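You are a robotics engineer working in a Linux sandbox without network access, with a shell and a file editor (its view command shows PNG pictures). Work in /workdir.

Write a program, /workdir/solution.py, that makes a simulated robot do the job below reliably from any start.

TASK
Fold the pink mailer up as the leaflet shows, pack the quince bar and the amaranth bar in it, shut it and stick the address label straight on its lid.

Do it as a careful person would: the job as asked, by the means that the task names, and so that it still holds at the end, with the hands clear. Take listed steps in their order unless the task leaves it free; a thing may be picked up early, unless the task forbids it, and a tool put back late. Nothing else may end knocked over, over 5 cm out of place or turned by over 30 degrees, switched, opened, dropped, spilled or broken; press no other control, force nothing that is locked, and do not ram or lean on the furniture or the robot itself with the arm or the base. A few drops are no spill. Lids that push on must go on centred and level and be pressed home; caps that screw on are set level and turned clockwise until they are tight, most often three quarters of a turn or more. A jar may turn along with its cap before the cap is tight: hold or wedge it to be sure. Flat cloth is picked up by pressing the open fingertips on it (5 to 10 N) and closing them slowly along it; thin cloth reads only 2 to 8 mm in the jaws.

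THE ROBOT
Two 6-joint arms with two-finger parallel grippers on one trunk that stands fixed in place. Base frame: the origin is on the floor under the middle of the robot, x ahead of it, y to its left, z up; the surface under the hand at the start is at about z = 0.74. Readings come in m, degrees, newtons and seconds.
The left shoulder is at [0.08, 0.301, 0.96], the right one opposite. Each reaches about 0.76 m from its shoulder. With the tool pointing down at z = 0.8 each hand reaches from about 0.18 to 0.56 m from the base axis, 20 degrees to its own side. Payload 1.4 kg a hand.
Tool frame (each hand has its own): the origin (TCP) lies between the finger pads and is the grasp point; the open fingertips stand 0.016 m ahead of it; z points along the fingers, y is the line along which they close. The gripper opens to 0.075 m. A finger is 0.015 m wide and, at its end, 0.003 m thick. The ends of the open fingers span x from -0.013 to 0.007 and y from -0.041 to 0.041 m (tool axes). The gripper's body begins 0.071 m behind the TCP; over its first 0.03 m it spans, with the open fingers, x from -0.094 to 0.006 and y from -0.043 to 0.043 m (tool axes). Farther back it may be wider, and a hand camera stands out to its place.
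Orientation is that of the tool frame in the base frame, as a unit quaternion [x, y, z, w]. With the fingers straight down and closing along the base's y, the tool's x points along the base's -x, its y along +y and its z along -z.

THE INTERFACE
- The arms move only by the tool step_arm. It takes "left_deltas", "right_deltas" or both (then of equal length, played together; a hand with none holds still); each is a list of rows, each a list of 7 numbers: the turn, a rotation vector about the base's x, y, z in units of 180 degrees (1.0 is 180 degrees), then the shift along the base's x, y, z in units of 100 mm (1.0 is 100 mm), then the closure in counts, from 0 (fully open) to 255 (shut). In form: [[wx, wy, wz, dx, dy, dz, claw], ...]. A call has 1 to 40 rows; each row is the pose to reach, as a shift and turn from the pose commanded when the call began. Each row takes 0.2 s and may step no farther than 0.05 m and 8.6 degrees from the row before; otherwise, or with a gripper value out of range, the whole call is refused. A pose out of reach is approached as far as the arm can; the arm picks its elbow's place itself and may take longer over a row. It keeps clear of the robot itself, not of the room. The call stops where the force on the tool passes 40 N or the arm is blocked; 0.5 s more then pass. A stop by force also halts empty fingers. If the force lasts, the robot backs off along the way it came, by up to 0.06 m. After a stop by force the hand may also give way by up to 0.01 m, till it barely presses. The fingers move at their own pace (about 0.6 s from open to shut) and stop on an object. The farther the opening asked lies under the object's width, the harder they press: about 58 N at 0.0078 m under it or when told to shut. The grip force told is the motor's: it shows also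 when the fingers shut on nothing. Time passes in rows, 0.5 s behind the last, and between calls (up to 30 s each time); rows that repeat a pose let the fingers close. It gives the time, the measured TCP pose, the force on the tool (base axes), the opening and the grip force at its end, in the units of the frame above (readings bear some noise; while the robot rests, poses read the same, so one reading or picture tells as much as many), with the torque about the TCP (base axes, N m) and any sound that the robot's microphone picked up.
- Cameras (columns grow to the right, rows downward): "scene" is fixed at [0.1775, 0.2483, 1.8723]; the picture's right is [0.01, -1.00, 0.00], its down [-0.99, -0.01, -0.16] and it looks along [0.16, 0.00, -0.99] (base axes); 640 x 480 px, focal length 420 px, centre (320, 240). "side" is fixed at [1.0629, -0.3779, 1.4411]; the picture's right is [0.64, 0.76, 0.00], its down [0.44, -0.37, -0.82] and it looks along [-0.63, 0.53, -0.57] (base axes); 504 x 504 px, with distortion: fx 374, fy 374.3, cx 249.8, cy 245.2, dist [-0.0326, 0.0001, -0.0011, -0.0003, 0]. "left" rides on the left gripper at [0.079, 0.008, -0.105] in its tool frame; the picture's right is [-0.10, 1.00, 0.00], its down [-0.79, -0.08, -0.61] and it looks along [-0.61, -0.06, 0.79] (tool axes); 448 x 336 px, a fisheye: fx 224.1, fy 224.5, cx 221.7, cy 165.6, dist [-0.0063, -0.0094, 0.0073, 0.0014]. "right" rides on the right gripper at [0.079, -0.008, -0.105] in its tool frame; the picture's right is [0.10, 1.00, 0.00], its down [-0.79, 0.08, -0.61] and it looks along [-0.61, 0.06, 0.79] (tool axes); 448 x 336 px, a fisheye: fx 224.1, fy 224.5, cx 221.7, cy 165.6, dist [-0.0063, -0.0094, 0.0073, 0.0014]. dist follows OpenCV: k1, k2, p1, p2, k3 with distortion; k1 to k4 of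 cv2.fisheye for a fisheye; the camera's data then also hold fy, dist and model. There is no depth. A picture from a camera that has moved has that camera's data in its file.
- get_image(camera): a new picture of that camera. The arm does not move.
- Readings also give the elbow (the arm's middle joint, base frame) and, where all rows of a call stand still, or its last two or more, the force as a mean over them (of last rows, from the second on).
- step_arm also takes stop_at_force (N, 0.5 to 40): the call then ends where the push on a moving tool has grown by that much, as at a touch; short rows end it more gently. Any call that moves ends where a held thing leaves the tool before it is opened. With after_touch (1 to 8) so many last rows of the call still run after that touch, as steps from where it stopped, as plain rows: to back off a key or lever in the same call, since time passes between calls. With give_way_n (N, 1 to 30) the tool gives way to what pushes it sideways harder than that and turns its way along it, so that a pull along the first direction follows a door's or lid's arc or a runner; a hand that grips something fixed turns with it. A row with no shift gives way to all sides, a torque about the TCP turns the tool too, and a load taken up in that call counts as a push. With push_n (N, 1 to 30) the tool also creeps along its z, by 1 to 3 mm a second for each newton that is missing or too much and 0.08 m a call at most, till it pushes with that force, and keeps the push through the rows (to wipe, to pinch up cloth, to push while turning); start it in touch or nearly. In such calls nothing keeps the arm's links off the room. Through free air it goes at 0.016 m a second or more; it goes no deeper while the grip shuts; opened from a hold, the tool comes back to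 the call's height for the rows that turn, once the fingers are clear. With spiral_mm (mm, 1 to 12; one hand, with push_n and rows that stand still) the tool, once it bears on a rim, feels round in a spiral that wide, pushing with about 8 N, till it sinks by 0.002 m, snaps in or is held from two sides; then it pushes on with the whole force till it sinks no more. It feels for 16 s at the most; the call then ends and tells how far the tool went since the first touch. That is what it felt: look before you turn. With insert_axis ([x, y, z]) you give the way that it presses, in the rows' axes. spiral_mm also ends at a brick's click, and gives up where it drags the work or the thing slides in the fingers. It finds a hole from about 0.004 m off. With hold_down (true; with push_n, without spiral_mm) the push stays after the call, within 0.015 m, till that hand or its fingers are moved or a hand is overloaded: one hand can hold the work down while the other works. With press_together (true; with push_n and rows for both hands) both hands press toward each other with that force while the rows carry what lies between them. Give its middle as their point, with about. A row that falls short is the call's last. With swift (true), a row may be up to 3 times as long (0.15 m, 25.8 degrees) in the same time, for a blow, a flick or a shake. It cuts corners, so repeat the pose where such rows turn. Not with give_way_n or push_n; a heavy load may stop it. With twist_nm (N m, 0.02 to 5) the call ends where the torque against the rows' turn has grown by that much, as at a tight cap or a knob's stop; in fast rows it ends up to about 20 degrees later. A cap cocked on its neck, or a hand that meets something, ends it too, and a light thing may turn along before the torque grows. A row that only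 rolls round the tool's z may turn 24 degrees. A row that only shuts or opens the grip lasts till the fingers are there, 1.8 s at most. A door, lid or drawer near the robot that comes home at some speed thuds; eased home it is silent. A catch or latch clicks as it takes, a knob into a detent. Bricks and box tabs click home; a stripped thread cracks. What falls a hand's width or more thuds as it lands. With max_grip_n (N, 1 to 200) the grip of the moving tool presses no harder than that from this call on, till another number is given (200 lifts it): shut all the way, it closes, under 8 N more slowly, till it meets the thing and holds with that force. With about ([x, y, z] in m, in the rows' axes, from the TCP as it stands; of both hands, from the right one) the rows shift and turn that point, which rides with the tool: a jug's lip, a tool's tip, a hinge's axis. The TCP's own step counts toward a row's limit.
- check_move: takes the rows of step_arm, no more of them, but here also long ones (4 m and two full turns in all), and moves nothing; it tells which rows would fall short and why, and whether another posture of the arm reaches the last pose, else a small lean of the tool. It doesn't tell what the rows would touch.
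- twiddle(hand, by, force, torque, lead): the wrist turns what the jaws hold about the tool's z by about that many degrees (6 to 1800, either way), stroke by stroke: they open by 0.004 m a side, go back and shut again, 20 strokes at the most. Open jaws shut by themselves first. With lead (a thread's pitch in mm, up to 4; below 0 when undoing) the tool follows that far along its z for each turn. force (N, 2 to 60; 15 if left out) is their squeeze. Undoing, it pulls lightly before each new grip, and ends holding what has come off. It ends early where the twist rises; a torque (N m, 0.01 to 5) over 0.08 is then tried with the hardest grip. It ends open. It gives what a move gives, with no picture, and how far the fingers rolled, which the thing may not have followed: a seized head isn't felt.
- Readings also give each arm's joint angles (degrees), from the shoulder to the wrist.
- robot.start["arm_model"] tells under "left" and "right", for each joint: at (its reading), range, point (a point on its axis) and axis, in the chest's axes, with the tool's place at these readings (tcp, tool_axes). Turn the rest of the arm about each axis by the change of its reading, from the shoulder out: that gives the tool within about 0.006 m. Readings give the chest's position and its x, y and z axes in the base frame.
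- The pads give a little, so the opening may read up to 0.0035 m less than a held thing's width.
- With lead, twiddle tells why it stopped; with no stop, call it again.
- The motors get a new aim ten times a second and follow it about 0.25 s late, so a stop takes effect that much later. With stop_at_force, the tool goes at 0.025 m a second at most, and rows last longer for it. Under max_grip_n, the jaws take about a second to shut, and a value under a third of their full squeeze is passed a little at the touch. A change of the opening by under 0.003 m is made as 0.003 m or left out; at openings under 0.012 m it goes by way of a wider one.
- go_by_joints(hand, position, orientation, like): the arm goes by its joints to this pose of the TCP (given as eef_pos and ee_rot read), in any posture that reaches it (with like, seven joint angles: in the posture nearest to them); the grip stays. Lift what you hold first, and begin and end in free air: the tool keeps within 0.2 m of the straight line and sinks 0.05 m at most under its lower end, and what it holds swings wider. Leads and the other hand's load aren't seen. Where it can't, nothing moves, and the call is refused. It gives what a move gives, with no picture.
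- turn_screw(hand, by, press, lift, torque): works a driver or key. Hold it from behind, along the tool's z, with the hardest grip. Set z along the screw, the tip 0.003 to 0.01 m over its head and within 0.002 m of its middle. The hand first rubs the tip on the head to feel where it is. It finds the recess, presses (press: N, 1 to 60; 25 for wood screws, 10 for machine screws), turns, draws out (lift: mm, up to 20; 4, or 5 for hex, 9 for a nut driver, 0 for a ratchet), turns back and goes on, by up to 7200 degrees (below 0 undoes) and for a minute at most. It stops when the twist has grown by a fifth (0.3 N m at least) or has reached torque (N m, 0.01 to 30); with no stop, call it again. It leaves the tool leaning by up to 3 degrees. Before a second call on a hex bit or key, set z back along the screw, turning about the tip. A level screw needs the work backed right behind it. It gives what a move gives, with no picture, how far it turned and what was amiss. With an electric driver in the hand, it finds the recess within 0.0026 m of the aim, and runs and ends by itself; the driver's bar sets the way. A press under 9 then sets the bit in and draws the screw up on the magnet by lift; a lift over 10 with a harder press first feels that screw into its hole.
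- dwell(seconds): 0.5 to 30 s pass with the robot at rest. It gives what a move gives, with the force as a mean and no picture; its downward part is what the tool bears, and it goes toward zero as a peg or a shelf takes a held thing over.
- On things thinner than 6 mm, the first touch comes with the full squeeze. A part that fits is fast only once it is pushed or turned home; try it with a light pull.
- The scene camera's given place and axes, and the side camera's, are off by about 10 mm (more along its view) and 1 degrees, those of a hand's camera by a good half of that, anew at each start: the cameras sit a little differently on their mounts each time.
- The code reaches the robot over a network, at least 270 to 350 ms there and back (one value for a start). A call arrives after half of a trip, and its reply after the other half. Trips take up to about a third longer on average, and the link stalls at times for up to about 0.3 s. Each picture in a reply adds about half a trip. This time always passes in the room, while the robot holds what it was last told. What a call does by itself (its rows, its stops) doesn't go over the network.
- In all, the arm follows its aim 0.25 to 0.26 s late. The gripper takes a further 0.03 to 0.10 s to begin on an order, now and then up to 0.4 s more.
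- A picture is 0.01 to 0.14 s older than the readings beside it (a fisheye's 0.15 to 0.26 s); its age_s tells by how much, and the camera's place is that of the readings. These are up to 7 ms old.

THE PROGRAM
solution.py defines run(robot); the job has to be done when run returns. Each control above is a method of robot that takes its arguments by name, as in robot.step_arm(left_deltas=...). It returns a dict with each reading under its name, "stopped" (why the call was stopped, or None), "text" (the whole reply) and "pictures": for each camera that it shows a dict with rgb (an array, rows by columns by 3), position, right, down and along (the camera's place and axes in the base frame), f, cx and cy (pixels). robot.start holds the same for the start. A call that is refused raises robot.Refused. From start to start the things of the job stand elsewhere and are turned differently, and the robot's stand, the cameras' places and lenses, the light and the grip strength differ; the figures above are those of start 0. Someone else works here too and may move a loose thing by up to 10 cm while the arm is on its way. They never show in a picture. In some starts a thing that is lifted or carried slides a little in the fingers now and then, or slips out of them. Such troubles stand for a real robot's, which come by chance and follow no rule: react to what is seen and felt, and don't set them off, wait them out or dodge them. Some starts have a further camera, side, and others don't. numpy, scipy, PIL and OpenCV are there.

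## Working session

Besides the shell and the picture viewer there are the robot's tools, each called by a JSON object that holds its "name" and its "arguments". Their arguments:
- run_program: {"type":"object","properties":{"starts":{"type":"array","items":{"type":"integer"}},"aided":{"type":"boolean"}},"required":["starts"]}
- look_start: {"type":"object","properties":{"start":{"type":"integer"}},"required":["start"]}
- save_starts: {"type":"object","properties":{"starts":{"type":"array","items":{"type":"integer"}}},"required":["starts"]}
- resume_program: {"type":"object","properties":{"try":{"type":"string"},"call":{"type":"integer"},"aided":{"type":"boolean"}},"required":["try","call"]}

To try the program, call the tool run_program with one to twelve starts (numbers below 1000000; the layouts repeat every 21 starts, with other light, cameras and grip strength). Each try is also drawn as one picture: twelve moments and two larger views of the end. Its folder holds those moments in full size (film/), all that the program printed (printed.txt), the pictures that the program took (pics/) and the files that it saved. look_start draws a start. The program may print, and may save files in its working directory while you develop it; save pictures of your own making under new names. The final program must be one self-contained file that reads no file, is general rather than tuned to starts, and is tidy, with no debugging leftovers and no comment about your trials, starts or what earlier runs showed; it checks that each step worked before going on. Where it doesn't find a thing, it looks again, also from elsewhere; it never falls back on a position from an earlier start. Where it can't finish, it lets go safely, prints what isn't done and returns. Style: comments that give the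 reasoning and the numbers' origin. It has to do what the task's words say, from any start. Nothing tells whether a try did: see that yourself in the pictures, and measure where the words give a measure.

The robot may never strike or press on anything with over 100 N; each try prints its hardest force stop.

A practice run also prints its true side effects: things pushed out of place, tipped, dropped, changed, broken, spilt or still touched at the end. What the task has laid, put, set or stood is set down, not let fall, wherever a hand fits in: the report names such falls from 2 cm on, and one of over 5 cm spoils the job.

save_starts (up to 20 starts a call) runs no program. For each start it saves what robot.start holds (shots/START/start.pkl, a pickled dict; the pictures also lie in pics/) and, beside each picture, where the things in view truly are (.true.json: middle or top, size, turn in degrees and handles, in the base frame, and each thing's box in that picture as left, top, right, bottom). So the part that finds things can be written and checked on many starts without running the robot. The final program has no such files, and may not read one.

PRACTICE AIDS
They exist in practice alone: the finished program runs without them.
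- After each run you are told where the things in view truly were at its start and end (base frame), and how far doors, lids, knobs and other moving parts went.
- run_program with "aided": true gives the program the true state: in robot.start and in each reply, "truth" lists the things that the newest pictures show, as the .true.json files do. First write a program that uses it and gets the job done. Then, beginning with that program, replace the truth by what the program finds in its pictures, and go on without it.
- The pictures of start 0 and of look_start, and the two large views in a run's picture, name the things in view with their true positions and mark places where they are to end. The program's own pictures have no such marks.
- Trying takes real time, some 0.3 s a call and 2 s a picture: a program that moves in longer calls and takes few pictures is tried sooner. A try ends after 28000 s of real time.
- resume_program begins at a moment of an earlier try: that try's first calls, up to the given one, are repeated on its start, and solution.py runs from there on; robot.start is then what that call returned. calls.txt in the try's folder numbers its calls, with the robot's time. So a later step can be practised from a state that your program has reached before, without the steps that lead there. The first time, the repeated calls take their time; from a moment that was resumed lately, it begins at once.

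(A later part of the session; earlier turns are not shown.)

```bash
    def dwell(s,seconds): s.t+=seconds; return s.reply()
    def step_arm(s,**kw):
        st=[f for f in inspect.stack(0) if f.filename.endswith('main.py') and f.function not in ('move','go')]; fn=[f.function for f in st]
        s.thick=st[0].frame.f_locals['thickness'] if fn[0]=='pinch' else 45 if fn[0]=='take_bar' else 8.5 if fn[0]=='seat_side' else 0
        p0=dict(s.pose); rows={h:kw[h+'_deltas'] for h in HANDS if h+'_deltas' in kw}; n=len(list(rows.values())[0]); s.t+=n*.2+.9; W={}
        def note(key,v,lim,k):
            if v<lim and v<W.get(key,(1e9,))[0]: W[key]=(round(v),k)
        for k in range(n):
            for h,r in rows.items():
                r=np.array(r[k]); new=(p0[h][0]+r[3:6]/10,rotation(r[:3]*180)@p0[h][1]); d=np.linalg.norm(apart(new,s.pose[h]).reshape(2,3),axis=1); assert d[0]<50 and d[1]<8.6,(d,fn); s.pose[h]=new; s.claw[h]=r[6]
                note(h[0]+' margin',kin.margin(h,*new),4,k)
            if (k%2==0 or k==n-1) and all(kin.ik(h,*s.pose[h]) is not None for h in HANDS):
                C={h:np.concatenate([S.hand_points(*s.pose[h],.075*(1-s.claw[h]/255))[::3],S.arm_points(h,*s.pose[h])[::3]]) for h in HANDS}
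                note('hands',S.gap(*C.values()),27,k)
                for h in rows:
                    c=C[h]; lo=c[c[:,2]<.925]
                    if len(lo): note(h[0]+' slab',lo[:,0].min()*1000,172,k)
                    far=c[np.linalg.norm(c-s.pose[h][0],axis=1)>.065]; note(h[0]+' table',(far[:,2].min()-TABLE)*1000,8,k)
                    if s.job.box and fn[0] in ('park','carry','pack','calibrate','search') or s.job.box and s.job.box.get('back',0)>60 and fn[0] not in ('raise_back',):
                        G=S.panel_gaps(c if fn[0] in ('park','calibrate') else far,{OLD.get(a,a):b for a,b in s.job.box.items()}); m=min(G,key=G.get); note(h[0]+' '+m,G[m],4,k)
                    lo=c[c[:,2]<.84]
                    if len(lo) and 'peel_label' not in fn:
                        g=[min(boxgap(lo,*LAB[i],(-.04,.04),.028,.816),boxgap(lo,*LAB[i],(-.016,.104),.06,.816)) for i in s.feed]; note(h[0]+f' feeder',min(g),12,(k,s.feed[int(np.argmin(g))]))
                        if s.bars and not {'take_bar','set_aside','pack'}&set(fn): note(h[0]+' bars',min(boxgap(lo,p,10,(-.043,.043),.023,.76) for p in BAR_PLACES[:2]),12,k)
        if W and not s.quiet: print(' ',f'{fn[0]}:{st[0].lineno}',*(fn[1:2] if fn[0]=='park' else []),W,n)
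        s.W=getattr(s,'W',[])+[(fn[0],W)]*bool(W)
        return s.reply()
class Pic:
    def find_bar(s,name,near,*a): return Found(near[0],near[1],getattr(near,'yaw',0),1)
    def find_label(s,near,reach,turn): return Found(*near[:3],1 if reach>.05 else 0)
class Dry(Job):
    def __init__(s,r):
        super().__init__(r); r.job=s; s.calibration.errors={h:np.zeros(16) for h in HANDS}; [s.take_up(h,75) for h in HANDS]; s.table=np.float32([[[250,-600]],[[250,560]],[[900,560]],[[900,-600]]]); s.next={}
    def look(s,guesses=None,**k):
        f=inspect.stack(0)[1]; seq={'start_folds':dict(front=22,back=17),'raise_back':dict(back=80),'raise_front':dict(front=80)}
        if f.function in seq and s.next.get(f.function): s.box.update(seq[f.function])
        elif f.function=='start_folds': s.box.update(front=0,back=0)
        s.next[f.function]=1
    def picture(s,c): return Pic()
    def find_bar(s,name): return Found(*BAR_PLACES[name[0]=='q'],10,1)
    def search(s,*a): return s.label
if __name__=='__main__':
    r=Fake(); j=Dry(r); j.park(); j.box=dict(zip(PLACE,np.add(FOR_WALLS,[float(a) for a in sys.argv[1:4]] or 0)))
    for st in (j.start_folds,j.raise_back,j.raise_front,j.fold_ears,*(partial(j.fold_side,h) for h in HANDS),*(partial(j.pack,n) for n in BARS),*(partial(j.fold_wing,h) for h in (RIGHT,LEFT)),j.shut_lid): st()
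    for k in (2,1):
        j.label=Found(*LAB[k][0][:2],LAB[k][1],1); r.feed=[k]; j.stick_label()
    print('time',r.t)
E
time python dry2.py
```

```text
 1613 10723 86511 main.py
  start_folds:1153 {'r margin': (2, 3)} 7
  start_folds:1154 {'r feeder': (0, (10, 0))} 16
  start_folds:1159 {'r feeder': (0, (6, 0))} 12
  pin:1072 {'r table': (6, 7)} 8
  raise_front:1202 {'l lid': (-1, 32), 'r feeder': (0, (32, 0))} 33
  pin:1072 {'l lid': (-1, 7)} 8
  raise_front:1206 {'r feeder': (0, (0, 0))} 19
  raise_front:1208 {'r feeder': (9, (12, 0))} 17
  raise_front:1210 {'l lid': (-1, 4)} 22
  carry:1119 {'l wingL': (-1, 12), 'l lid': (-1, 14)} 17
  pin:1072 {'l front': (-1, 6)} 8
  turn_in_ears:1241 {'r feeder': (10, (2, 0))} 6
  turn_in_ears:1243 {'r wingR': (-1, 14)} 15
  turn_in_ears:1245 {'r wingR': (-1, 0)} 10
  pin:1072 {'r fearR': (-1, 6)} 8
  turn_in_ears:1243 {'l wingL': (1, 14)} 15
  turn_in_ears:1245 {'l wingL': (0, 0)} 10
  square_back:1254 {'l wingL': (0, 8)} 9
  square_back:1256 {'l wingL': (2, 2)} 4
  square_back:1257 {'l wingL': (1, 0)} 9
  fold_ears:1278 {'r front': (-1, 0)} 16
  fold_side:1374 {'l margin': (-1, 15)} 16
  pinch:1102 {'l tuck': (0, 2)} 8
  carry:1119 {'l tuck': (-1, 4), 'l lid': (0, 16)} 17
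  pack:1390 {'l lid': (3, 2)} 9
  pack:1390 {'l lid': (3, 2)} 8
  carry:1119 {'l wingL': (-1, 16)} 17
  fold_wing:1415 {'l slab': (170, 25)} 26
  fold_wing:1420 {'r tuck': (-1, 4)} 6
  fold_wing:1422 {'r tuck': (-1, 0)} 15
  pinch:1102 {'r wingR': (2, 4)} 9
  fold_wing:1420 {'l tuck': (-1, 4)} 6
  fold_wing:1422 {'l tuck': (-1, 0)} 15
  fold_wing:1424 {'r wingR': (2, 2)} 15
  shut_lid:1470 {'l tuck': (-1, 6), 'l lid': (-1, 8)} 9
  shut_lid:1470 {'l lid': (-1, 4)} 5
  shut_lid:1473 {'l tuck': (-1, 6), 'l wingL': (-1, 2), 'l lid': (-1, 4)} 24
  shut_lid:1483 {'l tuck': (-1, 22)} 23
  shut_lid:1493 {'l tuck': (0, 4)} 6
  park:731 shut_lid {'l wingL': (-1, 2)} 22
  stick_label:1583 {'l margin': (2, 26)} 27
time 780.4999999999993
real	0m11.186s
user	0m11.301s
sys	0m0.076s
```

```bash
cd /workdir && ls && wc -l src/*.py && cat mk.sh && cat src/a_geometry.py src/b_mailer.py
```

```text
__pycache__
cal_2.pkl
calib.py
cam.py
dry.py
dry2.py
kin.py
lib.py
log.txt
main.py
mk.sh
model.py
mont.py
opt.py
pics
runs
shape.py
shots
solution.py
src
start0
steps.py
tmp
  174 src/a_geometry.py
   80 src/b_mailer.py
  251 src/c_vision.py
  228 src/d_arms.py
  322 src/e_job.py
  322 src/f_fold.py
  236 src/g_finish.py
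 1613 total
#!/bin/sh
cd /workdir && cat src/[a-g]_*.py > main.py
"""Folds the pink mailer, packs the two bars, shuts the lid and sticks the label on it.

The arms are soft and read a few degrees wrong, while the folds need 2 to 3 mm. So the program first
calibrates hands and cameras on the flat blank, whose outline is known. It then brings the mailer to
one station for each stage, where both hands have room, and works in the mailer's own frame. Card
springs back to about 0.6 of the angle that it was held at, so each fold is taken to about 150
degrees and held there to make it stand near 90.

Places in the base frame are in metres, places on the mailer and jaw gaps in mm, angles in degrees.
A pose is a pair (position, matrix of axes).
"""
import itertools
from collections import namedtuple
from functools import partial

import cv2
import numpy as np
from scipy.spatial.transform import Rotation

X, Y, Z = np.eye(3)
ZERO = np.zeros(3)
TABLE = 0.74
LEFT, RIGHT = HANDS = 'left', 'right'
SIGN = {LEFT: -1, RIGHT: 1}                 # the side of the mailer that a hand works on
OTHER = {LEFT: RIGHT, RIGHT: LEFT}


class Trouble(Exception):
    """A move was stopped, or a check found that a step has not worked."""


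# ---------------------------------------------------------------------------------------- geometry

def cos_sin(angle):
    return np.cos(np.radians(angle)), np.sin(np.radians(angle))


def wrap(angle):
    return (angle + 180) % 360 - 180


def span(first, last, step=8):
    return np.linspace(first, last, int(abs(last - first) / step) + 2)


def toward(azimuth):
    return np.array([*cos_sin(azimuth), 0])


def rotation(vector):
    return Rotation.from_rotvec(np.radians(vector)).as_matrix()


def rotation_vector(axes):
    return np.degrees(Rotation.from_matrix(axes).as_rotvec())


def lean(azimuth, tilt, camera):
    """Tool axes: from straight down, the camera on the side `camera`, tilted toward `azimuth`."""
    down = np.column_stack([toward(camera), toward(camera - 90), -Z])
    return rotation(toward(azimuth - 90) * tilt) @ down


def compose(a, b):
    return a[0] + a[1] @ b[0], a[1] @ b[1]


def inverse(pose):
    return -pose[1].T @ pose[0], pose[1].T


def nudged(pose, by):
    """The pose shifted by by[:3] (mm) and turned by by[3:6] (degrees)."""
    return pose[0] + by[:3] / 1000, rotation(by[3:6]) @ pose[1]


def apart(a, b):
    """The nudge that takes pose b to pose a."""
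    return np.r_[(a[0] - b[0]) * 1000, rotation_vector(a[1] @ b[1].T)]


def standing(x, y, yaw, z=TABLE):
    return np.array([x, y, z]), rotation(Z * yaw)


def block(xs, ys, zs=(0,)):
    """All points with these coordinates (mm), in metres."""
    return np.array(list(itertools.product(xs, ys, zs))) / 1000


def least_squares(residuals, x, scale, rounds):
    """Gauss-Newton in which residuals beyond `scale` count less and less; gives x and its information."""
    for _ in range(rounds):
        r = residuals(x)
        jacobian = np.column_stack([(residuals(x + 1e-3 * e) - r) / 1e-3 for e in np.eye(len(x))])
        step = np.zeros(len(x))
        for _ in range(4):
            weight = 1 / np.hypot(1, (r + jacobian @ step) / scale)
            information = jacobian.T @ (jacobian * weight[:, None])
            step = -np.linalg.solve(information, jacobian.T @ (weight * r))
        x = x + step
    return x, information


# ----------------------------------------------------------------------------------------- the arm

# Offsets and axes of the six joints from the shoulder out, and their ranges, after arm_model.
CHAIN = (((0, 0, 0), Z), ((0.02, 0, 0), Y), ((0, 0, 0.264), Y),
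         ((0.245, 0, 0.06), Y), ((0.074, 0, 0), Z), ((0, 0, 0), X))
RANGES = np.array([(-140, 140), (-88, 118), (2, 175), (-88, 88), (-88, 88), (-118, 118)])
STIFFNESS = np.array([220, 260, 170, 14, 16, 11])       # N m per radian: how far the joints give
TIP = np.array([0.001, 0, 0.016])                       # the middle of the fingertips, in tool axes
TO_TIP = np.array([0.1823, 0, -0.045])                  # the same point, from the wrist's centre
# Points over the gripper's body, its camera and the wrist, from the fingertips in tool axes.
BULK = np.concatenate([block((-95, -45, 5), (-47, 0, 47), (-138, -87)),
                       block((61, 103), (-26, 26), (-151, -111)),
                       block((-80, -45, -10), (-35, 0, 35), (-216, -180, -150))])


def shoulder(hand):
    return np.array([0.06, -0.3 * SIGN[hand], 0.96])


def heading(hand, point):
    x, y = point[:2] - shoulder(hand)[:2]
    return np.degrees(np.arctan2(y, x))


def joints(hand, tip, axes):
    """The joint angles that put the fingertips at this pose; beyond reach, the arm is stretched."""
    along = axes[:, 2]
    wrist = tip - TO_TIP[0] * along + TO_TIP[2] * axes[:, 0] - shoulder(hand)
    yaw = np.arctan2(wrist[1], wrist[0])
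    out = toward(np.degrees(yaw))
    across = np.cross(Z, out)
    pitch = (np.arctan2(-along[2], along @ out) + np.pi / 2) % (2 * np.pi) - np.pi / 2
    link = np.cos(pitch) * out - np.sin(pitch) * Z
    bend = wrist - 0.074 * link - 0.02 * out
    upper, fore, distance = 0.264, np.hypot(0.245, 0.06), np.linalg.norm(bend)
    inner = np.arccos(np.clip((upper ** 2 + fore ** 2 - distance ** 2) / (2 * upper * fore), -1, 1))
    lift = np.pi / 2 - np.arctan2(bend[2], bend @ out) - np.arctan2(fore * np.sin(inner),
                                                                    upper - fore * np.cos(inner))
    elbow = np.pi - inner + np.arctan2(0.06, 0.245)
    unrolled = np.cross(across, link)
    roll = np.arctan2(axes[:, 0] @ np.cross(along, unrolled), axes[:, 0] @ unrolled)
    return np.degrees([yaw, lift, elbow, pitch - lift - elbow + np.pi / 2,
                       np.arcsin(np.clip(along @ across, -1, 1)), roll])


def links(hand, angles):
    """The joints' axes, a point on each, and the pose of the fingertips."""
    place, axes, lines, points = shoulder(hand), np.eye(3), [], []
    for (offset, axis), angle in zip(CHAIN, angles - np.array([0, 0, 90, 0, 0, 0])):
        place = place + axes @ offset
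        lines.append(axes @ axis)
        points.append(place)
        axes = axes @ rotation(axis * angle)
    return np.array(lines), np.array(points), (place + axes @ TO_TIP, axes @ np.column_stack([-Z, Y, X]))


def reachable(hand, tip, axes, spare=10):
    """Whether the pose leaves `spare` degrees at each joint and keeps off the robot's chest."""
    angles = joints(hand, tip, axes)
    bulk = BULK @ axes.T + tip
    # The elbow is straight at 14 degrees; the chest's keep-out ends at x = 0.172 and z = 0.925.
    return (min((angles - RANGES[:, 0]).min(), (RANGES[:, 1] - angles).min(), angles[2] - 20) > spare
            and not np.any((bulk[:, 0] < 0.178) & (bulk[:, 2] < 0.935)))


def lowest(axes, gap=0):
    """How far the lowest corner of the fingers' ends lies under the middle of the fingertips."""
    return -(block((-6, 6), (-3 - gap / 2, 3 + gap / 2)) @ axes[2]).min()


# -------------------------------------------------------------------------------------- the mailer

# The blank as measured in hand-camera pictures, in mm from the middle of the base: x toward the
# right side wall, y toward the lid. A mailer's state is a dict with the base's x, y and yaw and with
# the fold angle of each panel that is not flat.
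CARD = 3
PLACE = ('x', 'y', 'yaw')
Panel = namedtuple('Panel', 'parent hinge axis outline')


def describe_blank():
    def both_halves(half):
        return half + [(-x, y) for x, y in half[::-1] if x]

    panels = {
        'base': Panel(None, (0, 0), X, both_halves([(88.3, -51.5), (88.3, 51.5)])),
        'front': Panel('base', (0, -51.5), -X, both_halves(
            [(0, -107.7), (5.5, -109.2), (9.5, -113.2), (11, -118.7), (85, -118.7), (85, -51.5)])),
        'back': Panel('base', (0, 51.5), X, both_halves([(85, 51.5), (85, 119.4)])),
        'lid': Panel('back', (0, 119.4), X, both_halves([(77, 119.4), (77, 218.9)])),
        'tuck': Panel('lid', (0, 218.9), X, both_halves(
            [(73, 218.9), (73, 260), (70.3, 270), (63, 277.3), (53, 280)]))}
    ear = [(85, 54), (128, 54.5), (131.8, 58), (131.8, 101.5), (106, 115.5), (85, 117)]
    wing = [(77, 120.5), (88, 121.5), (98, 125), (115, 138), (127, 151), (136, 162), (136, 190), (77, 211.5)]
    for side, s in SIGN.items():
        for name, parent, outline in (
                ('outer', 'base', [(88.3, -53), (156.4, -53), (156.4, 53), (88.3, 53)]),
                ('top', f'{side} outer', [(156.4, -48), (163, -48), (163, 48), (156.4, 48)]),
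                ('inner', f'{side} top', [(163, -48), (228.2, -46), (228.2, 46), (163, 48)]),
                ('front ear', 'front', [(x, -y) for x, y in ear]), ('back ear', 'back', ear),
                ('wing', 'lid', wing)):
            panels[f'{side} {name}'] = Panel(parent, (s * outline[0][0], 0), -s * Y,
                                             [(s * x, y) for x, y in outline])
    return panels


def rim_points(outline):
    """Points 6 mm apart along an outline, anticlockwise, and its direction at each."""
    corners = np.c_[outline, np.zeros(len(outline))] / 1000
    if np.cross(corners, np.roll(corners, -1, 0)).sum() < 0:
        corners = corners[::-1]
    points, directions = [], []
    for a, b in zip(corners, np.roll(corners, -1, 0)):
        length = np.linalg.norm(b - a)
        count = max(1, round(length / 0.006))
        points += [a + (b - a) * (k + 0.5) / count for k in range(count)]
        directions += [(b - a) / length] * count
    return np.array(points), np.array(directions)


PANELS = describe_blank()
RIMS = {name: rim_points(panel.outline) for name, panel in PANELS.items()}


def box_pose(state):
    return standing(*(state[key] for key in PLACE))


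def panel_poses(state):
    """For each panel, the pose that takes a point of the flat blank to its place in the room."""
    poses = {None: compose(box_pose(state), (Z * CARD / 2000, np.eye(3)))}
    for name, panel in PANELS.items():
        hinge = np.array([*panel.hinge, 0]) / 1000
        fold = rotation(panel.axis * state[name]) if state.get(name) else np.eye(3)
        poses[name] = compose(poses[panel.parent], (hinge - fold @ hinge, fold))
    del poses[None]
    return poses


def faces(state):
    """Both faces of all panels as polygons, with corners at most 12 mm apart to follow a fisheye."""
    polygons = []
    for name, (origin, axes) in panel_poses(state).items():
        corners = np.c_[PANELS[name].outline, np.zeros(len(PANELS[name].outline))]
        points = np.concatenate([np.linspace(a, b, int(np.linalg.norm(b - a) / 12) + 1, endpoint=False)
                                 for a, b in zip(corners, np.roll(corners, -1, 0))])
        polygons += [(points + Z * z) / 1000 @ axes.T + origin for z in (-CARD / 2, CARD / 2)]
    return polygons
```

```bash
cd /workdir && cat src/d_arms.py src/e_job.py
```

```text
# ------------------------------------------------------------------------------------- calibration

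# An arm's errors: six joint offsets (degrees), the sag of joints 2 to 5 (degrees per N m) and the
# nudge of its camera on the mount. The doubts follow the stated few degrees and millimetres.
USUAL_ERRORS = np.r_[np.zeros(6), 0, 0.3, 0.2, 0.2, np.zeros(6)]
ARM_DOUBT = np.r_[1, 1.5, 2, 2, 2, 2.5, 0.05, 0.08, 0.3, 0.3, 5, 5, 5, 0.6, 0.6, 0.6]
SCENE_DOUBT = np.array([12, 12, 18, 1, 1, 1])
OPEN_TIPS = block((6,), (-39, 39))          # the open fingers' corners on the camera's side
View = namedtuple('View', 'camera picture stand on_blank weight')


def error_basis(hand, pose):
    """How each joint offset and each sag nudges the fingertips at this pose."""
    lines, points, (tip, axes) = links(hand, joints(hand, *pose))
    jacobian = np.vstack([np.cross(lines, tip - points).T * np.radians(1000), lines.T])
    # Rough masses (kg) and centres of the links beyond each joint; the fitted sags take up the scale.
    masses = [(1.47, (points[1] + points[2]) / 2), (0.98, (points[2] + points[3]) / 2),
              (0.47, (points[3] + points[4]) / 2), (0.4, points[4] + 0.02 * axes[:, 2]),
              (0.7, points[4] + 0.085 * axes[:, 2])]
    torques = [lines[k] @ sum(np.cross(centre - points[k], -9.81 * mass * Z) for mass, centre in masses[k - 1:])
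               for k in range(1, 5)]
    return np.hstack([jacobian, jacobian[:, 1:5] * torques])


class Calibration:
    """The errors of both arms and all three cameras, fitted to pictures of the flat blank."""

    def __init__(self):
        self.errors = {LEFT: USUAL_ERRORS, RIGHT: USUAL_ERRORS, 'scene': np.zeros(6)}
        self.views = []
        self.stands = []                    # the places (mm, mm, degrees) where the blank was viewed

    def true(self, hand, reading):
        return nudged(reading, error_basis(hand, reading) @ self.errors[hand][:10])

    def reading(self, hand, pose):
        reading = pose
        for _ in range(2):
            reading = nudged(reading, apart(pose, self.true(hand, reading)))
        return reading

    @staticmethod
    def camera_pose(picture, errors):
        if picture.basis is None:
            return nudged(picture.told, errors)
        return compose(nudged(picture.reading, picture.basis @ errors[:10]), nudged(picture.mount, errors[10:]))

    def view(self, camera, picture, state):
        """Where this picture was taken from, as seen from the blank; None if it doesn't show that."""
        found = picture.find_mailer(state, 0.15, 15)
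        state = dict(zip(PLACE, found))
        fit = fit_camera(picture, state) if found.score > 0.15 else None
        if fit is None:
            return None
        pose, covariance = fit
        if camera in HANDS:                 # friction in the joints leaves this much unexplained
            covariance = covariance + np.diag([0.5, 0.5, 0.5, 0.1, 0.1, 0.1]) ** 2
        return View(camera, picture, len(self.stands), compose(inverse(box_pose(state)), pose),
                    np.linalg.cholesky(np.linalg.inv(covariance)).T)

    def add(self, views, state):
        """Fits all errors anew, with these views of the blank at one more stand; gives its place."""
        self.views += views
        self.stands.append([state['x'] * 1000, state['y'] * 1000, state['yaw']])
        # The fingertips in the hand's own pictures tie its camera to the point that does the work.
        tips = {}
        for hand in HANDS:
            pictures = [view.picture for view in self.views if view.camera == hand]
            tips[hand] = pictures[0], find_fingertips(pictures, pictures[0].project(OPEN_TIPS, pictures[0].mount))

        def unpack(x):
            return {'scene': x[:6], LEFT: x[6:22], RIGHT: x[22:38]}, x[38:].reshape(-1, 3)

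        def residuals(x):
            errors, stands = unpack(x)
            blanks = [standing(x / 1000, y / 1000, yaw) for x, y, yaw in stands]
            parts = [view.weight @ apart(self.camera_pose(view.picture, errors[view.camera]),
                                         compose(blanks[view.stand], view.on_blank)) for view in self.views]
            for hand, (picture, pixels) in tips.items():
                parts += [(picture.project(OPEN_TIPS, nudged(picture.mount, errors[hand][10:])) - pixels).ravel(),
                          (errors[hand] - USUAL_ERRORS) / ARM_DOUBT]
            return np.concatenate(parts + [errors['scene'] / SCENE_DOUBT])

        x = np.concatenate([self.errors['scene'], self.errors[LEFT], self.errors[RIGHT], *self.stands])
        self.errors, stands = unpack(least_squares(residuals, x, 2.5, 4)[0])
        self.stands = list(stands)
        return dict(zip(PLACE, stands[-1] / (1000, 1000, 1)))


# ------------------------------------------------------------------------------------------ motion

# A waypoint: the fingertips' true place, the tool's axes, the jaws' gap (mm) and the force (N) that
# the fingertips are to exert there. What is left out stays as it was.
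Aim = namedtuple('Aim', 'tip axes gap push', defaults=(None,) * 4)
STILL, RELAX, SHUT = Aim(), Aim(push=ZERO), Aim(gap=0)
OPEN = 75


class Arms:
    """Moves the fingertips to true places, with a force where one is asked for."""

    def __init__(self, robot):
        self.robot = robot
        self.reply = robot.start
        self.calibration = Calibration()
        self.heard = ''
        self.sent, self.aim = {}, {}
        for hand in HANDS:
            self.take_up(hand, min(self.width(hand), OPEN))

    def width(self, hand):
        return self.reply[f'{hand}_width'] * 1000

    def reading(self, hand):
        axes = Rotation.from_quat(self.reply[f'{hand}_ee_rot']).as_matrix()
        return self.reply[f'{hand}_eef_pos'] + axes @ TIP, axes

    def tip(self, hand):
        return self.calibration.true(hand, self.reading(hand))[0]

    def take_up(self, hand, gap):
        """Goes on from where the hand is: after a stop, the robot's command is its measured pose."""
        self.sent[hand] = self.reading(hand)
        self.aim[hand] = Aim(*self.calibration.true(hand, self.sent[hand]), gap, ZERO)

    def picture(self, camera):
        picture = Picture(self.robot.get_image(camera=camera)['pictures'][camera])
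        if camera in HANDS:
            picture.reading = self.reading(camera)
            picture.basis = error_basis(camera, picture.reading)
            picture.mount = compose(inverse(picture.reading), picture.told)
        picture.pose = self.calibration.camera_pose(picture, self.calibration.errors[camera])
        return picture

    def wait(self, seconds):
        self.reply = self.robot.dwell(seconds=seconds)

    def command(self, hand, aim):
        """The pose to command: the joints are springs, so a force is asked for by aiming beyond."""
        pose = self.calibration.reading(hand, aim[:2])
        if not aim.push.any():
            return pose
        angles = joints(hand, *pose)
        lines, points, _ = links(hand, angles)
        return links(hand, angles + np.degrees(np.cross(lines, pose[0] - points) @ aim.push / STIFFNESS))[2]

    def rows(self, hand, aims, speed):
        """Cuts the way through these waypoints into rows of 0.2 s; gives them and the last waypoint."""
        def between(a, b, count):
            turn = rotation_vector(b[1] @ a[1].T)
            return [(a[0] + (b[0] - a[0]) * t, rotation(turn * t) @ a[1], t) for t in np.arange(1, count + 1) / count]

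        def tcp(pose):
            return pose[0] - pose[1] @ TIP, pose[1]

        last, sent, rows = self.aim[hand], tcp(self.sent[hand]), []
        for aim in aims:
            aim = Aim(*(old if new is None else new for old, new in zip(last, aim)))
            shift, turn = np.linalg.norm(apart(aim, last).reshape(2, 3), axis=1)
            count = max(shift / (speed * 200), turn / 8, abs(aim.gap - last.gap) / 18.8,
                        np.linalg.norm(aim.push - last.push) / 3, 1)
            for tip, axes, t in between(last, aim, int(np.ceil(count - 1e-6))):
                pose = tcp(self.command(hand, Aim(tip, axes, push=last.push + (aim.push - last.push) * t)))
                claw = round(255 * (1 - np.clip(last.gap + (aim.gap - last.gap) * t, 0, OPEN) / OPEN))
                # A row may step 50 mm and 8.6 degrees at the most.
                pieces = int((np.linalg.norm(apart(pose, sent).reshape(2, 3), axis=1) / (49, 8.5)).max()) + 1
                rows += [(place, axes, claw) for place, axes, _ in between(sent, pose, pieces)]
                sent = pose
            last = aim
        return rows, last

    def move(self, paths, speed=0.1, **options):
        """Moves each hand in `paths` through its waypoints; the one with the shorter way waits at its end."""
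        plans = {hand: self.rows(hand, aims, speed) for hand, aims in paths.items()}
        count = max(len(rows) for rows, _ in plans.values())
        for first in range(0, count, 40):
            deltas, ends = {}, {}
            for hand, (rows, _) in plans.items():
                rows = (rows + rows[-1:] * count)[first:min(first + 40, count)]
                tip, axes = self.sent[hand]
                deltas[f'{hand}_deltas'] = [
                    [*(rotation_vector(row[1] @ axes.T) / 180).tolist(),
                     *((row[0] - tip + axes @ TIP) * 10).tolist(), int(row[2])] for row in rows]
                ends[hand] = rows[-1][0] + rows[-1][1] @ TIP, rows[-1][1]
            try:
                self.reply = self.robot.step_arm(**deltas, **options)
            except self.robot.Refused as refusal:
                for hand in paths:
                    self.aim[hand] = Aim(*self.calibration.true(hand, self.sent[hand]), self.aim[hand].gap, ZERO)
                raise Trouble(f'a move was refused: {refusal}')
            self.heard += str(self.reply.get('heard', ''))
            self.sent.update(ends)
            if self.reply['stopped'] or 'out of reach' in self.reply['text']:
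                for hand in HANDS if self.reply['stopped'] else paths:
                    self.take_up(hand, self.width(hand) if hand in paths else self.aim[hand].gap)
                raise Trouble(self.reply['stopped'] or 'a pose was out of reach')
        self.aim.update({hand: last for hand, (_, last) in plans.items()})

    def go(self, hand, *aims, **options):
        self.move({hand: aims}, **options)

    def shifted(self, hand, by, **changes):
        return Aim(self.aim[hand].tip + by, **changes)

    def swing(self, hand, aim):
        """Waypoints to an aim along which all joints turn evenly, never under the straight line."""
        start = self.aim[hand]
        first, last = joints(hand, *start[:2]), joints(hand, *aim[:2])
        count = int((np.linalg.norm(apart(aim, start).reshape(2, 3), axis=1) / (35, 6.5)).max()) + 1
        way = []
        for t in np.arange(1, count) / count:
            tip, axes = links(hand, first + (last - first) * t)[2]
            tip[2] = max(tip[2], start.tip[2] + (aim.tip[2] - start.tip[2]) * t)
            way.append(Aim(tip, axes, aim.gap))
        return way + [aim]

    def park(self, *hands):
        """Swings the hands out to their sides, where they hide nothing from the scene camera."""
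        paths = {}
        for hand in hands or HANDS:
            out = -60 * SIGN[hand]
            tip = shoulder(hand) + 0.285 * toward(out) - 0.01 * Z
            if np.linalg.norm(self.aim[hand].tip - tip) > 0.005:
                paths[hand] = self.swing(hand, Aim(tip, lean(out, 5, out + 180)))
        if paths:
            self.move(paths, speed=0.24)


# ----------------------------------------------------------------------------------------- the job

# The mailer's stations (x, y, yaw). At each, the hands reach the flaps in hand from both sides within
# their joints' ranges, and stay off the robot's chest and the label feeder on the right.
FOR_WALLS = (0.39, 0.05, 0)
FOR_SIDES = (0.385, 0.105, -90)
FOR_PACKING = (0.41, 0.08, -38)
FOR_LID = (0.395, 0.07, -81)

# The blank turns about the middle of its smallest enclosing circle (radius 245 mm), held between two
# fingertips in opposite nooks of its outline: each nook's corner and its way out.
HUB = np.array([0, 0.045, 0])
NOOKS = [((131.8, 53), (1, 1)), ((131.8, -53), (1, -1)), ((-131.8, -53), (-1, -1)), ((-131.8, 53), (-1, 1))]

# Left of y = 0.44 a bar is clear of the blank and of the hands that fold it.
ASIDE = 0.44
BAR_PLACES = [(0.49, 0.48), (0.36, 0.48), (0.43, 0.48), (0.43, 0.55), (0.52, 0.53), (0.33, 0.53), (0.44, 0.40)]
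LID_TOP = 71.5


class Bench(Arms):
    """Finds the things, and keeps track of the mailer."""

    def __init__(self, robot):
        super().__init__(robot)
        self.box = {}
        self.table = None

    def at(self, x, y, z=0):
        """A point of the mailer's frame (mm, z from the table) in the base frame."""
        origin, axes = box_pose(self.box)
        return origin + axes @ (x, y, z) / 1000

    def on_box(self, point):
        origin, axes = box_pose(self.box)
        return (point - origin) @ axes * 1000

    def along(self, x, y, z=0):
        return box_pose(self.box)[1] @ (x, y, z)

    def to(self, x, y, z, axes=None, gap=None, push=None):
        return Aim(self.at(x, y, z), axes, gap, push)

    def tilted(self, azimuth, tilt, camera, side=1):
        """lean() in the mailer's frame; side = -1 gives the mirror image."""
        if side < 0:
            azimuth, camera = 180 - azimuth, 180 - camera
        return lean(self.box['yaw'] + azimuth, tilt, self.box['yaw'] + camera)

    def inside_table(self, point):
        return cv2.pointPolygonTest(self.table, (point[0] * 1000, point[1] * 1000), True) / 1000

    def off_station(self, station):
        return (np.hypot(self.box['x'] - station[0], self.box['y'] - station[1]) > 0.014
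                or abs(wrap(self.box['yaw'] - station[2])) > 6)

    def search(self, what, find, least, hands):
        """Looks for a thing with the scene camera, and then with the hands from several places."""
        self.park()
        found = find(self.picture('scene'))
        for hand, turn in itertools.product(hands, (0, -35, 35)):
            if found.score > least:
                break
            # From 0.26 m up, the fisheye sees all that this hand can reach; the lid stands 0.23 m high.
            axes = lean(turn, 15, turn + 180)
            self.go(hand, *self.swing(hand, Aim(shoulder(hand) + 0.33 * toward(turn) + 0.04 * Z, axes)), speed=0.2)
            found = find(self.picture(hand))
            self.park()
        if found.score <= least:
            raise Trouble(f'{what} is not to be found')
        return found

    def look(self, guesses=None, cameras=('scene',)):
        """Fits the mailer's place anew, and the folds in `guesses`, each from the best of its angles."""
        guesses = guesses or {}
        pictures = [self.picture(camera) for camera in cameras]

        def misfit(state):
            return np.mean([picture.misfit(state) for picture in pictures])

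        def fit(state):
            for name, angles in guesses.items():
                state = min(({**state, name: angle} for angle in angles), key=misfit)
            return fit_mailer(pictures, state, PLACE + tuple(guesses))

        state = fit(self.box)
        if misfit(state) > 0.12:            # it has been pushed, or someone has moved it
            found = pictures[0].find_mailer(self.box, 0.15, 45)
            state = min(state, fit({**self.box, **dict(zip(PLACE, found))}), key=misfit)
        self.box = state

    def view_poses(self, hand, count, seed):
        """Varied poses, like those of the work, from which this hand's camera sees the blank's middle."""
        random, poses = np.random.default_rng(seed), []
        for _ in range(4000):
            middle = self.at(*random.uniform((-50, -10), (50, 90)))
            out = heading(hand, middle)
            roll = np.linspace(-90, 90, count)[len(poses)]
            axes = lean(out + random.uniform(-100, 100), random.uniform(5, 48), out + 180 + roll)
            # The fingertips then lie in the picture's middle, and the blank's middle 20 degrees above.
            sight = axes @ (-0.31, 0, 0.95)
            tip = middle - sight * random.uniform(0.24, 0.3) + axes @ (-0.078, 0, 0.121)
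            if sight[2] < -0.65 and tip[2] > FEEDER_TOP + 0.035 and tip[0] < 0.55 and reachable(hand, tip, axes):
                poses.append(Aim(tip, axes, OPEN))
                if len(poses) == count:
                    break
        return poses

    def calibrate(self, count):
        """Adds `count` views of the flat blank from each hand to the calibration."""
        self.park()
        before = self.picture('scene')
        views = [self.calibration.view('scene', before, self.box)]
        for hand in HANDS:
            for aim in self.view_poses(hand, count, len(self.calibration.views)):
                self.go(hand, *self.swing(hand, aim), STILL, speed=0.2)
                views.append(self.calibration.view(hand, self.picture(hand), self.box))
            self.go(hand, self.shifted(hand, 0.03 * Z), speed=0.2)
            self.park()
        views = [view for view in views if view]
        if any(sum(view.camera == hand for view in views) < 3 for hand in HANDS):
            raise Trouble('the hands do not see the blank clearly')
        after = self.picture('scene')
        first, last = (picture.find_mailer(self.box, 0.15, 15) for picture in (before, after))
        if np.hypot(first.x - last.x, first.y - last.y) > 0.005 or abs(wrap(first.yaw - last.yaw)) > 1.5:
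            raise Trouble('the blank was moved while the hands were viewing it')
        self.box = self.calibration.add(views, self.box)
        after.pose = self.calibration.camera_pose(after, self.calibration.errors['scene'])
        self.table = after.find_table()

    def back_off(self):
        """From wherever a step broke off: lets go, draws the fingers straight back and parks."""
        paths = {hand: [RELAX, Aim(gap=min(self.width(hand) + 12, OPEN)), STILL] for hand in HANDS}
        self.move(paths, max_grip_n=200)
        for hand in HANDS:
            tip, axes = self.aim[hand][:2]
            for _ in range(12):
                higher = tip + 0.008 * Z - 0.008 * axes[:, 2]
                if higher[2] < TABLE + 0.16 and reachable(hand, higher, axes, 3):
                    tip = higher
            self.go(hand, Aim(tip), Aim(tip - 0.1 * SIGN[hand] * Y * (abs(tip[1]) < 0.25)))
        self.park()


class Job(Bench):
    """The steps. Each begins with the hands parked and a fresh look, so that it can be tried again."""

    def __init__(self, robot):
        super().__init__(robot)
        self.packed = []

    def attempt(self, name, step, tries=4):
        """Runs a step, backing off and starting it over after any trouble; tells whether it got done."""
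        for _ in range(tries):
            try:
                step()
                return True
            except Trouble as trouble:
                print(f'Trouble while trying to {name}: {trouble}')
            for _ in range(3):
                try:
                    self.back_off()
                    break
                except Trouble as trouble:
                    print(f'Trouble while backing off: {trouble}')
        return False

    # ------------------------------------------------------------------------------- getting ready

    def survey(self):
        found = self.search('the blank', lambda picture: picture.find_mailer(
            {'x': 0.45, 'y': 0, 'yaw': 0}, 0.35, 180), 0.5, HANDS)
        self.box = dict(zip(PLACE, found))
        self.calibrate(4)

    def find_bar(self, name):
        return self.search(f'the {name}', lambda picture: picture.find_bar(name, (0.45, 0.25), 0.45), 0.5, [LEFT])

    @staticmethod
    def bar_grip(bar, for_packing):
        """Tool axes that take a bar across its width, as upright as the reach allows, or None.

        Only a lean of 12 degrees along the bar fits between the mailer's walls.
        """
        tip = np.array([bar.x, bar.y, TABLE + 0.006])
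        leans = [(12, 0)] if for_packing else sorted(
            itertools.product((12, 0, -12, 22, -22, 32), (0, 8, -8, 15, -15)), key=lambda a: abs(a[0] - 8) + 3 * abs(a[1]))
        ends = sorted((bar.yaw, bar.yaw + 180), key=lambda end: abs(wrap(end - heading(LEFT, tip))))
        for (tilt, across), end in itertools.product(leans, ends):
            axes = rotation(toward(end) * across) @ lean(end, tilt, end + 180)
            if all(reachable(LEFT, tip + Z * up, axes, 6) for up in (0, 0.08)):
                return axes
        return None

    def rake_in(self, bar):
        """Draws a bar that lies beyond the grip's reach 8 cm nearer, with the shut fingers behind it."""
        out = heading(LEFT, np.array(bar[:2]))
        behind = np.array([bar.x, bar.y, TABLE + 0.01]) + 0.062 * toward(out)
        axes = next((axes for axes in (lean(out, tilt, out + 180) for tilt in range(20, 60, 5))
                     if reachable(LEFT, behind + 0.04 * Z, axes, 3)), None)
        if axes is None:
            raise Trouble('a bar lies out of reach')
        self.go(LEFT, *self.swing(LEFT, Aim(behind + 0.04 * Z, axes, 0)), speed=0.2)
        self.go(LEFT, Aim(behind), Aim(behind - 0.11 * toward(out)), Aim(behind - 0.09 * toward(out) + 0.08 * Z),
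                speed=0.06)

    def take_bar(self, name, bar, for_packing):
        """Grips a bar; gives the bar's yaw as the hand's camera saw it just before."""
        for _ in range(4):
            axes = self.bar_grip(bar, for_packing)
            if axes is None:
                raise Trouble(f'the {name} lies where the hand cannot take it')
            tip = np.array([bar.x, bar.y, TABLE + 0.006])
            self.go(LEFT, *self.swing(LEFT, Aim(tip + 0.08 * Z, axes, OPEN)), STILL, speed=0.2)
            seen = self.picture(LEFT).find_bar(name, bar, 0.14)
            if seen.score < 0.4:
                raise Trouble(f'the {name} is no longer where it was')
            turn = wrap(2 * (seen.yaw - bar.yaw)) / 2
            settled = np.hypot(seen.x - bar.x, seen.y - bar.y) < 0.015 and abs(turn) < 6
            bar = seen
            if settled:
                break
        tip = np.array([bar.x, bar.y, TABLE + 0.006])
        self.go(LEFT, Aim(tip + 0.03 * Z, rotation(Z * turn) @ axes), Aim(tip), speed=0.07)
        self.go(LEFT, SHUT, STILL, STILL, STILL, max_grip_n=18)
        if not 41 < self.width(LEFT) < 50:
            raise Trouble(f'the jaws have not closed on the {name}')
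        return bar

    def set_aside(self, name, for_packing=False):
        """Leaves a bar out of the way of the folding, and so that it can be taken for packing."""
        for _ in range(5):
            bar = self.find_bar(name)
            if bar.y > (0.3 if for_packing else ASIDE) and self.bar_grip(bar, True) is not None:
                return bar
            if self.bar_grip(bar, False) is None:
                self.rake_in(bar)
                continue
            others = [self.find_bar(other) for other in BARS if other != name and other not in self.packed]
            bar = self.take_bar(name, bar, False)
            tip, axes = self.aim[LEFT][:2]
            for (x, y), yaw in itertools.product(BAR_PLACES, (10, 190, 40, 220, -20, 160, 70, 250)):
                place, turned = np.array([x, y, tip[2]]), rotation(Z * (yaw - bar.yaw)) @ axes
                roll = joints(LEFT, place, turned)[5] - joints(LEFT, tip, axes)[5]
                if (self.inside_table(place) > 0.035 and reachable(LEFT, place, turned, 6) and abs(roll) < 130
                        and all(np.hypot(x - other.x, y - other.y) > 0.11 for other in others)):
                    break
            else:
                raise Trouble(f'there is no free place for the {name}')
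            # 32 mm clears the other bar, and is no height to fall from.
            self.go(LEFT, Aim(tip + 0.032 * Z), speed=0.06)
            self.go(LEFT, *self.swing(LEFT, Aim(place + 0.032 * Z, turned)), Aim(place + 0.008 * Z), speed=0.12)
            self.go(LEFT, Aim(place), Aim(gap=66), STILL, Aim(place + 0.08 * Z), speed=0.06, max_grip_n=200)
        raise Trouble(f'the {name} does not stay where it is put')

    def clear_table(self):
        for name in sorted(BARS, key=lambda name: -self.find_bar(name).y):
            self.set_aside(name)

    def plan_stroke(self, station):
        """The longest stretch of the blank's way to a station that one pair of nooks allows."""
        def hub(x, y, yaw):
            return np.array([x, y, 0]) + rotation(Z * yaw) @ HUB

        def nook(place, k, clearance):
            origin, axes = standing(*place)
            corner, out = NOOKS[k]
            return origin + axes @ [*(corner + clearance * np.array(out)), 0] / 1000

        def least_tilt(hand, point):
            out = heading(hand, point)
            return next((tilt for tilt in range(0, 34, 3) if reachable(hand, point, lean(out, tilt, out + 180), 8)), None)

        # First the hub goes to its place, which is clear of the feeder, and then the blank turns about it.
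        yaw, start, end = self.box['yaw'], hub(*(self.box[key] for key in PLACE)), hub(*station)
        way = [(point, yaw) for point in np.linspace(start, end, int(np.linalg.norm(end - start) / 0.01) + 2)]
        way += [(end, yaw + turn) for turn in span(0, wrap(station[2] - yaw), 4)]
        way = [(*(point - hub(0, 0, yaw))[:2], yaw) for point, yaw in way]
        strokes = []
        for k in range(4):
            nooks, tilts, beyond = {LEFT: k, RIGHT: (k + 2) % 4}, {LEFT: 0, RIGHT: 0}, set()
            for count, place in enumerate(way + [None]):
                if place is None:
                    break
                points = {hand: nook(place, nooks[hand], 7) for hand in HANDS}
                needs = {hand: least_tilt(hand, nook(place, nooks[hand], 14)) for hand in HANDS}
                off = {hand for hand in HANDS if self.inside_table(points[hand]) < 0.012}
                x, y, _ = points[LEFT] - points[RIGHT]
                # The arms must not cross, and a finger that has left the table would strike its edge.
                if abs(np.degrees(np.arctan2(x, y))) > 72 or None in needs.values() or beyond - off:
                    break
                tilts, beyond = {hand: max(tilts[hand], needs[hand]) for hand in HANDS}, off
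            strokes.append((count - max(tilts.values()) / 100, way[:count], nooks, tilts))
        _, way, nooks, tilts = max(strokes, key=lambda stroke: stroke[0])
        if len(way) < 2:
            raise Trouble('the hands cannot get round the blank')

        def aim(hand, place, clearance, z):
            point = nook(place, nooks[hand], clearance)
            axes = lean(heading(hand, point), tilts[hand], heading(hand, point) + 180)
            return Aim(point + Z * (z / 1000 + lowest(axes)), axes, 0)

        return way, aim

    def bring_blank(self):
        """Slides and turns the flat blank to its first station, and calibrates there more finely."""
        for _ in range(12):
            self.look()
            if not self.off_station(FOR_WALLS):
                return self.calibrate(8)
            way, aim = self.plan_stroke(FOR_WALLS)
            self.move({hand: self.swing(hand, aim(hand, way[0], 18, 100)) + [aim(hand, way[0], 18, 8)]
                       for hand in HANDS}, speed=0.18)
            # Aimed 3 mm under the table, the fingertips surely stay below the card's top.
            self.move({hand: [aim(hand, way[0], 18, -3)] for hand in HANDS}, speed=0.01)
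            self.move({hand: [aim(hand, place, 2, -3) for place in way] for hand in HANDS}, speed=0.06)
            self.move({hand: [aim(hand, way[-1], 20, -1), aim(hand, way[-1], 20, 15)] for hand in HANDS}, speed=0.04)
            self.move({hand: [aim(hand, way[-1], 20, 105)] for hand in HANDS}, speed=0.18)
            self.park()
            self.box.update(zip(PLACE, way[-1]))
        raise Trouble('the blank does not come to its station')
```

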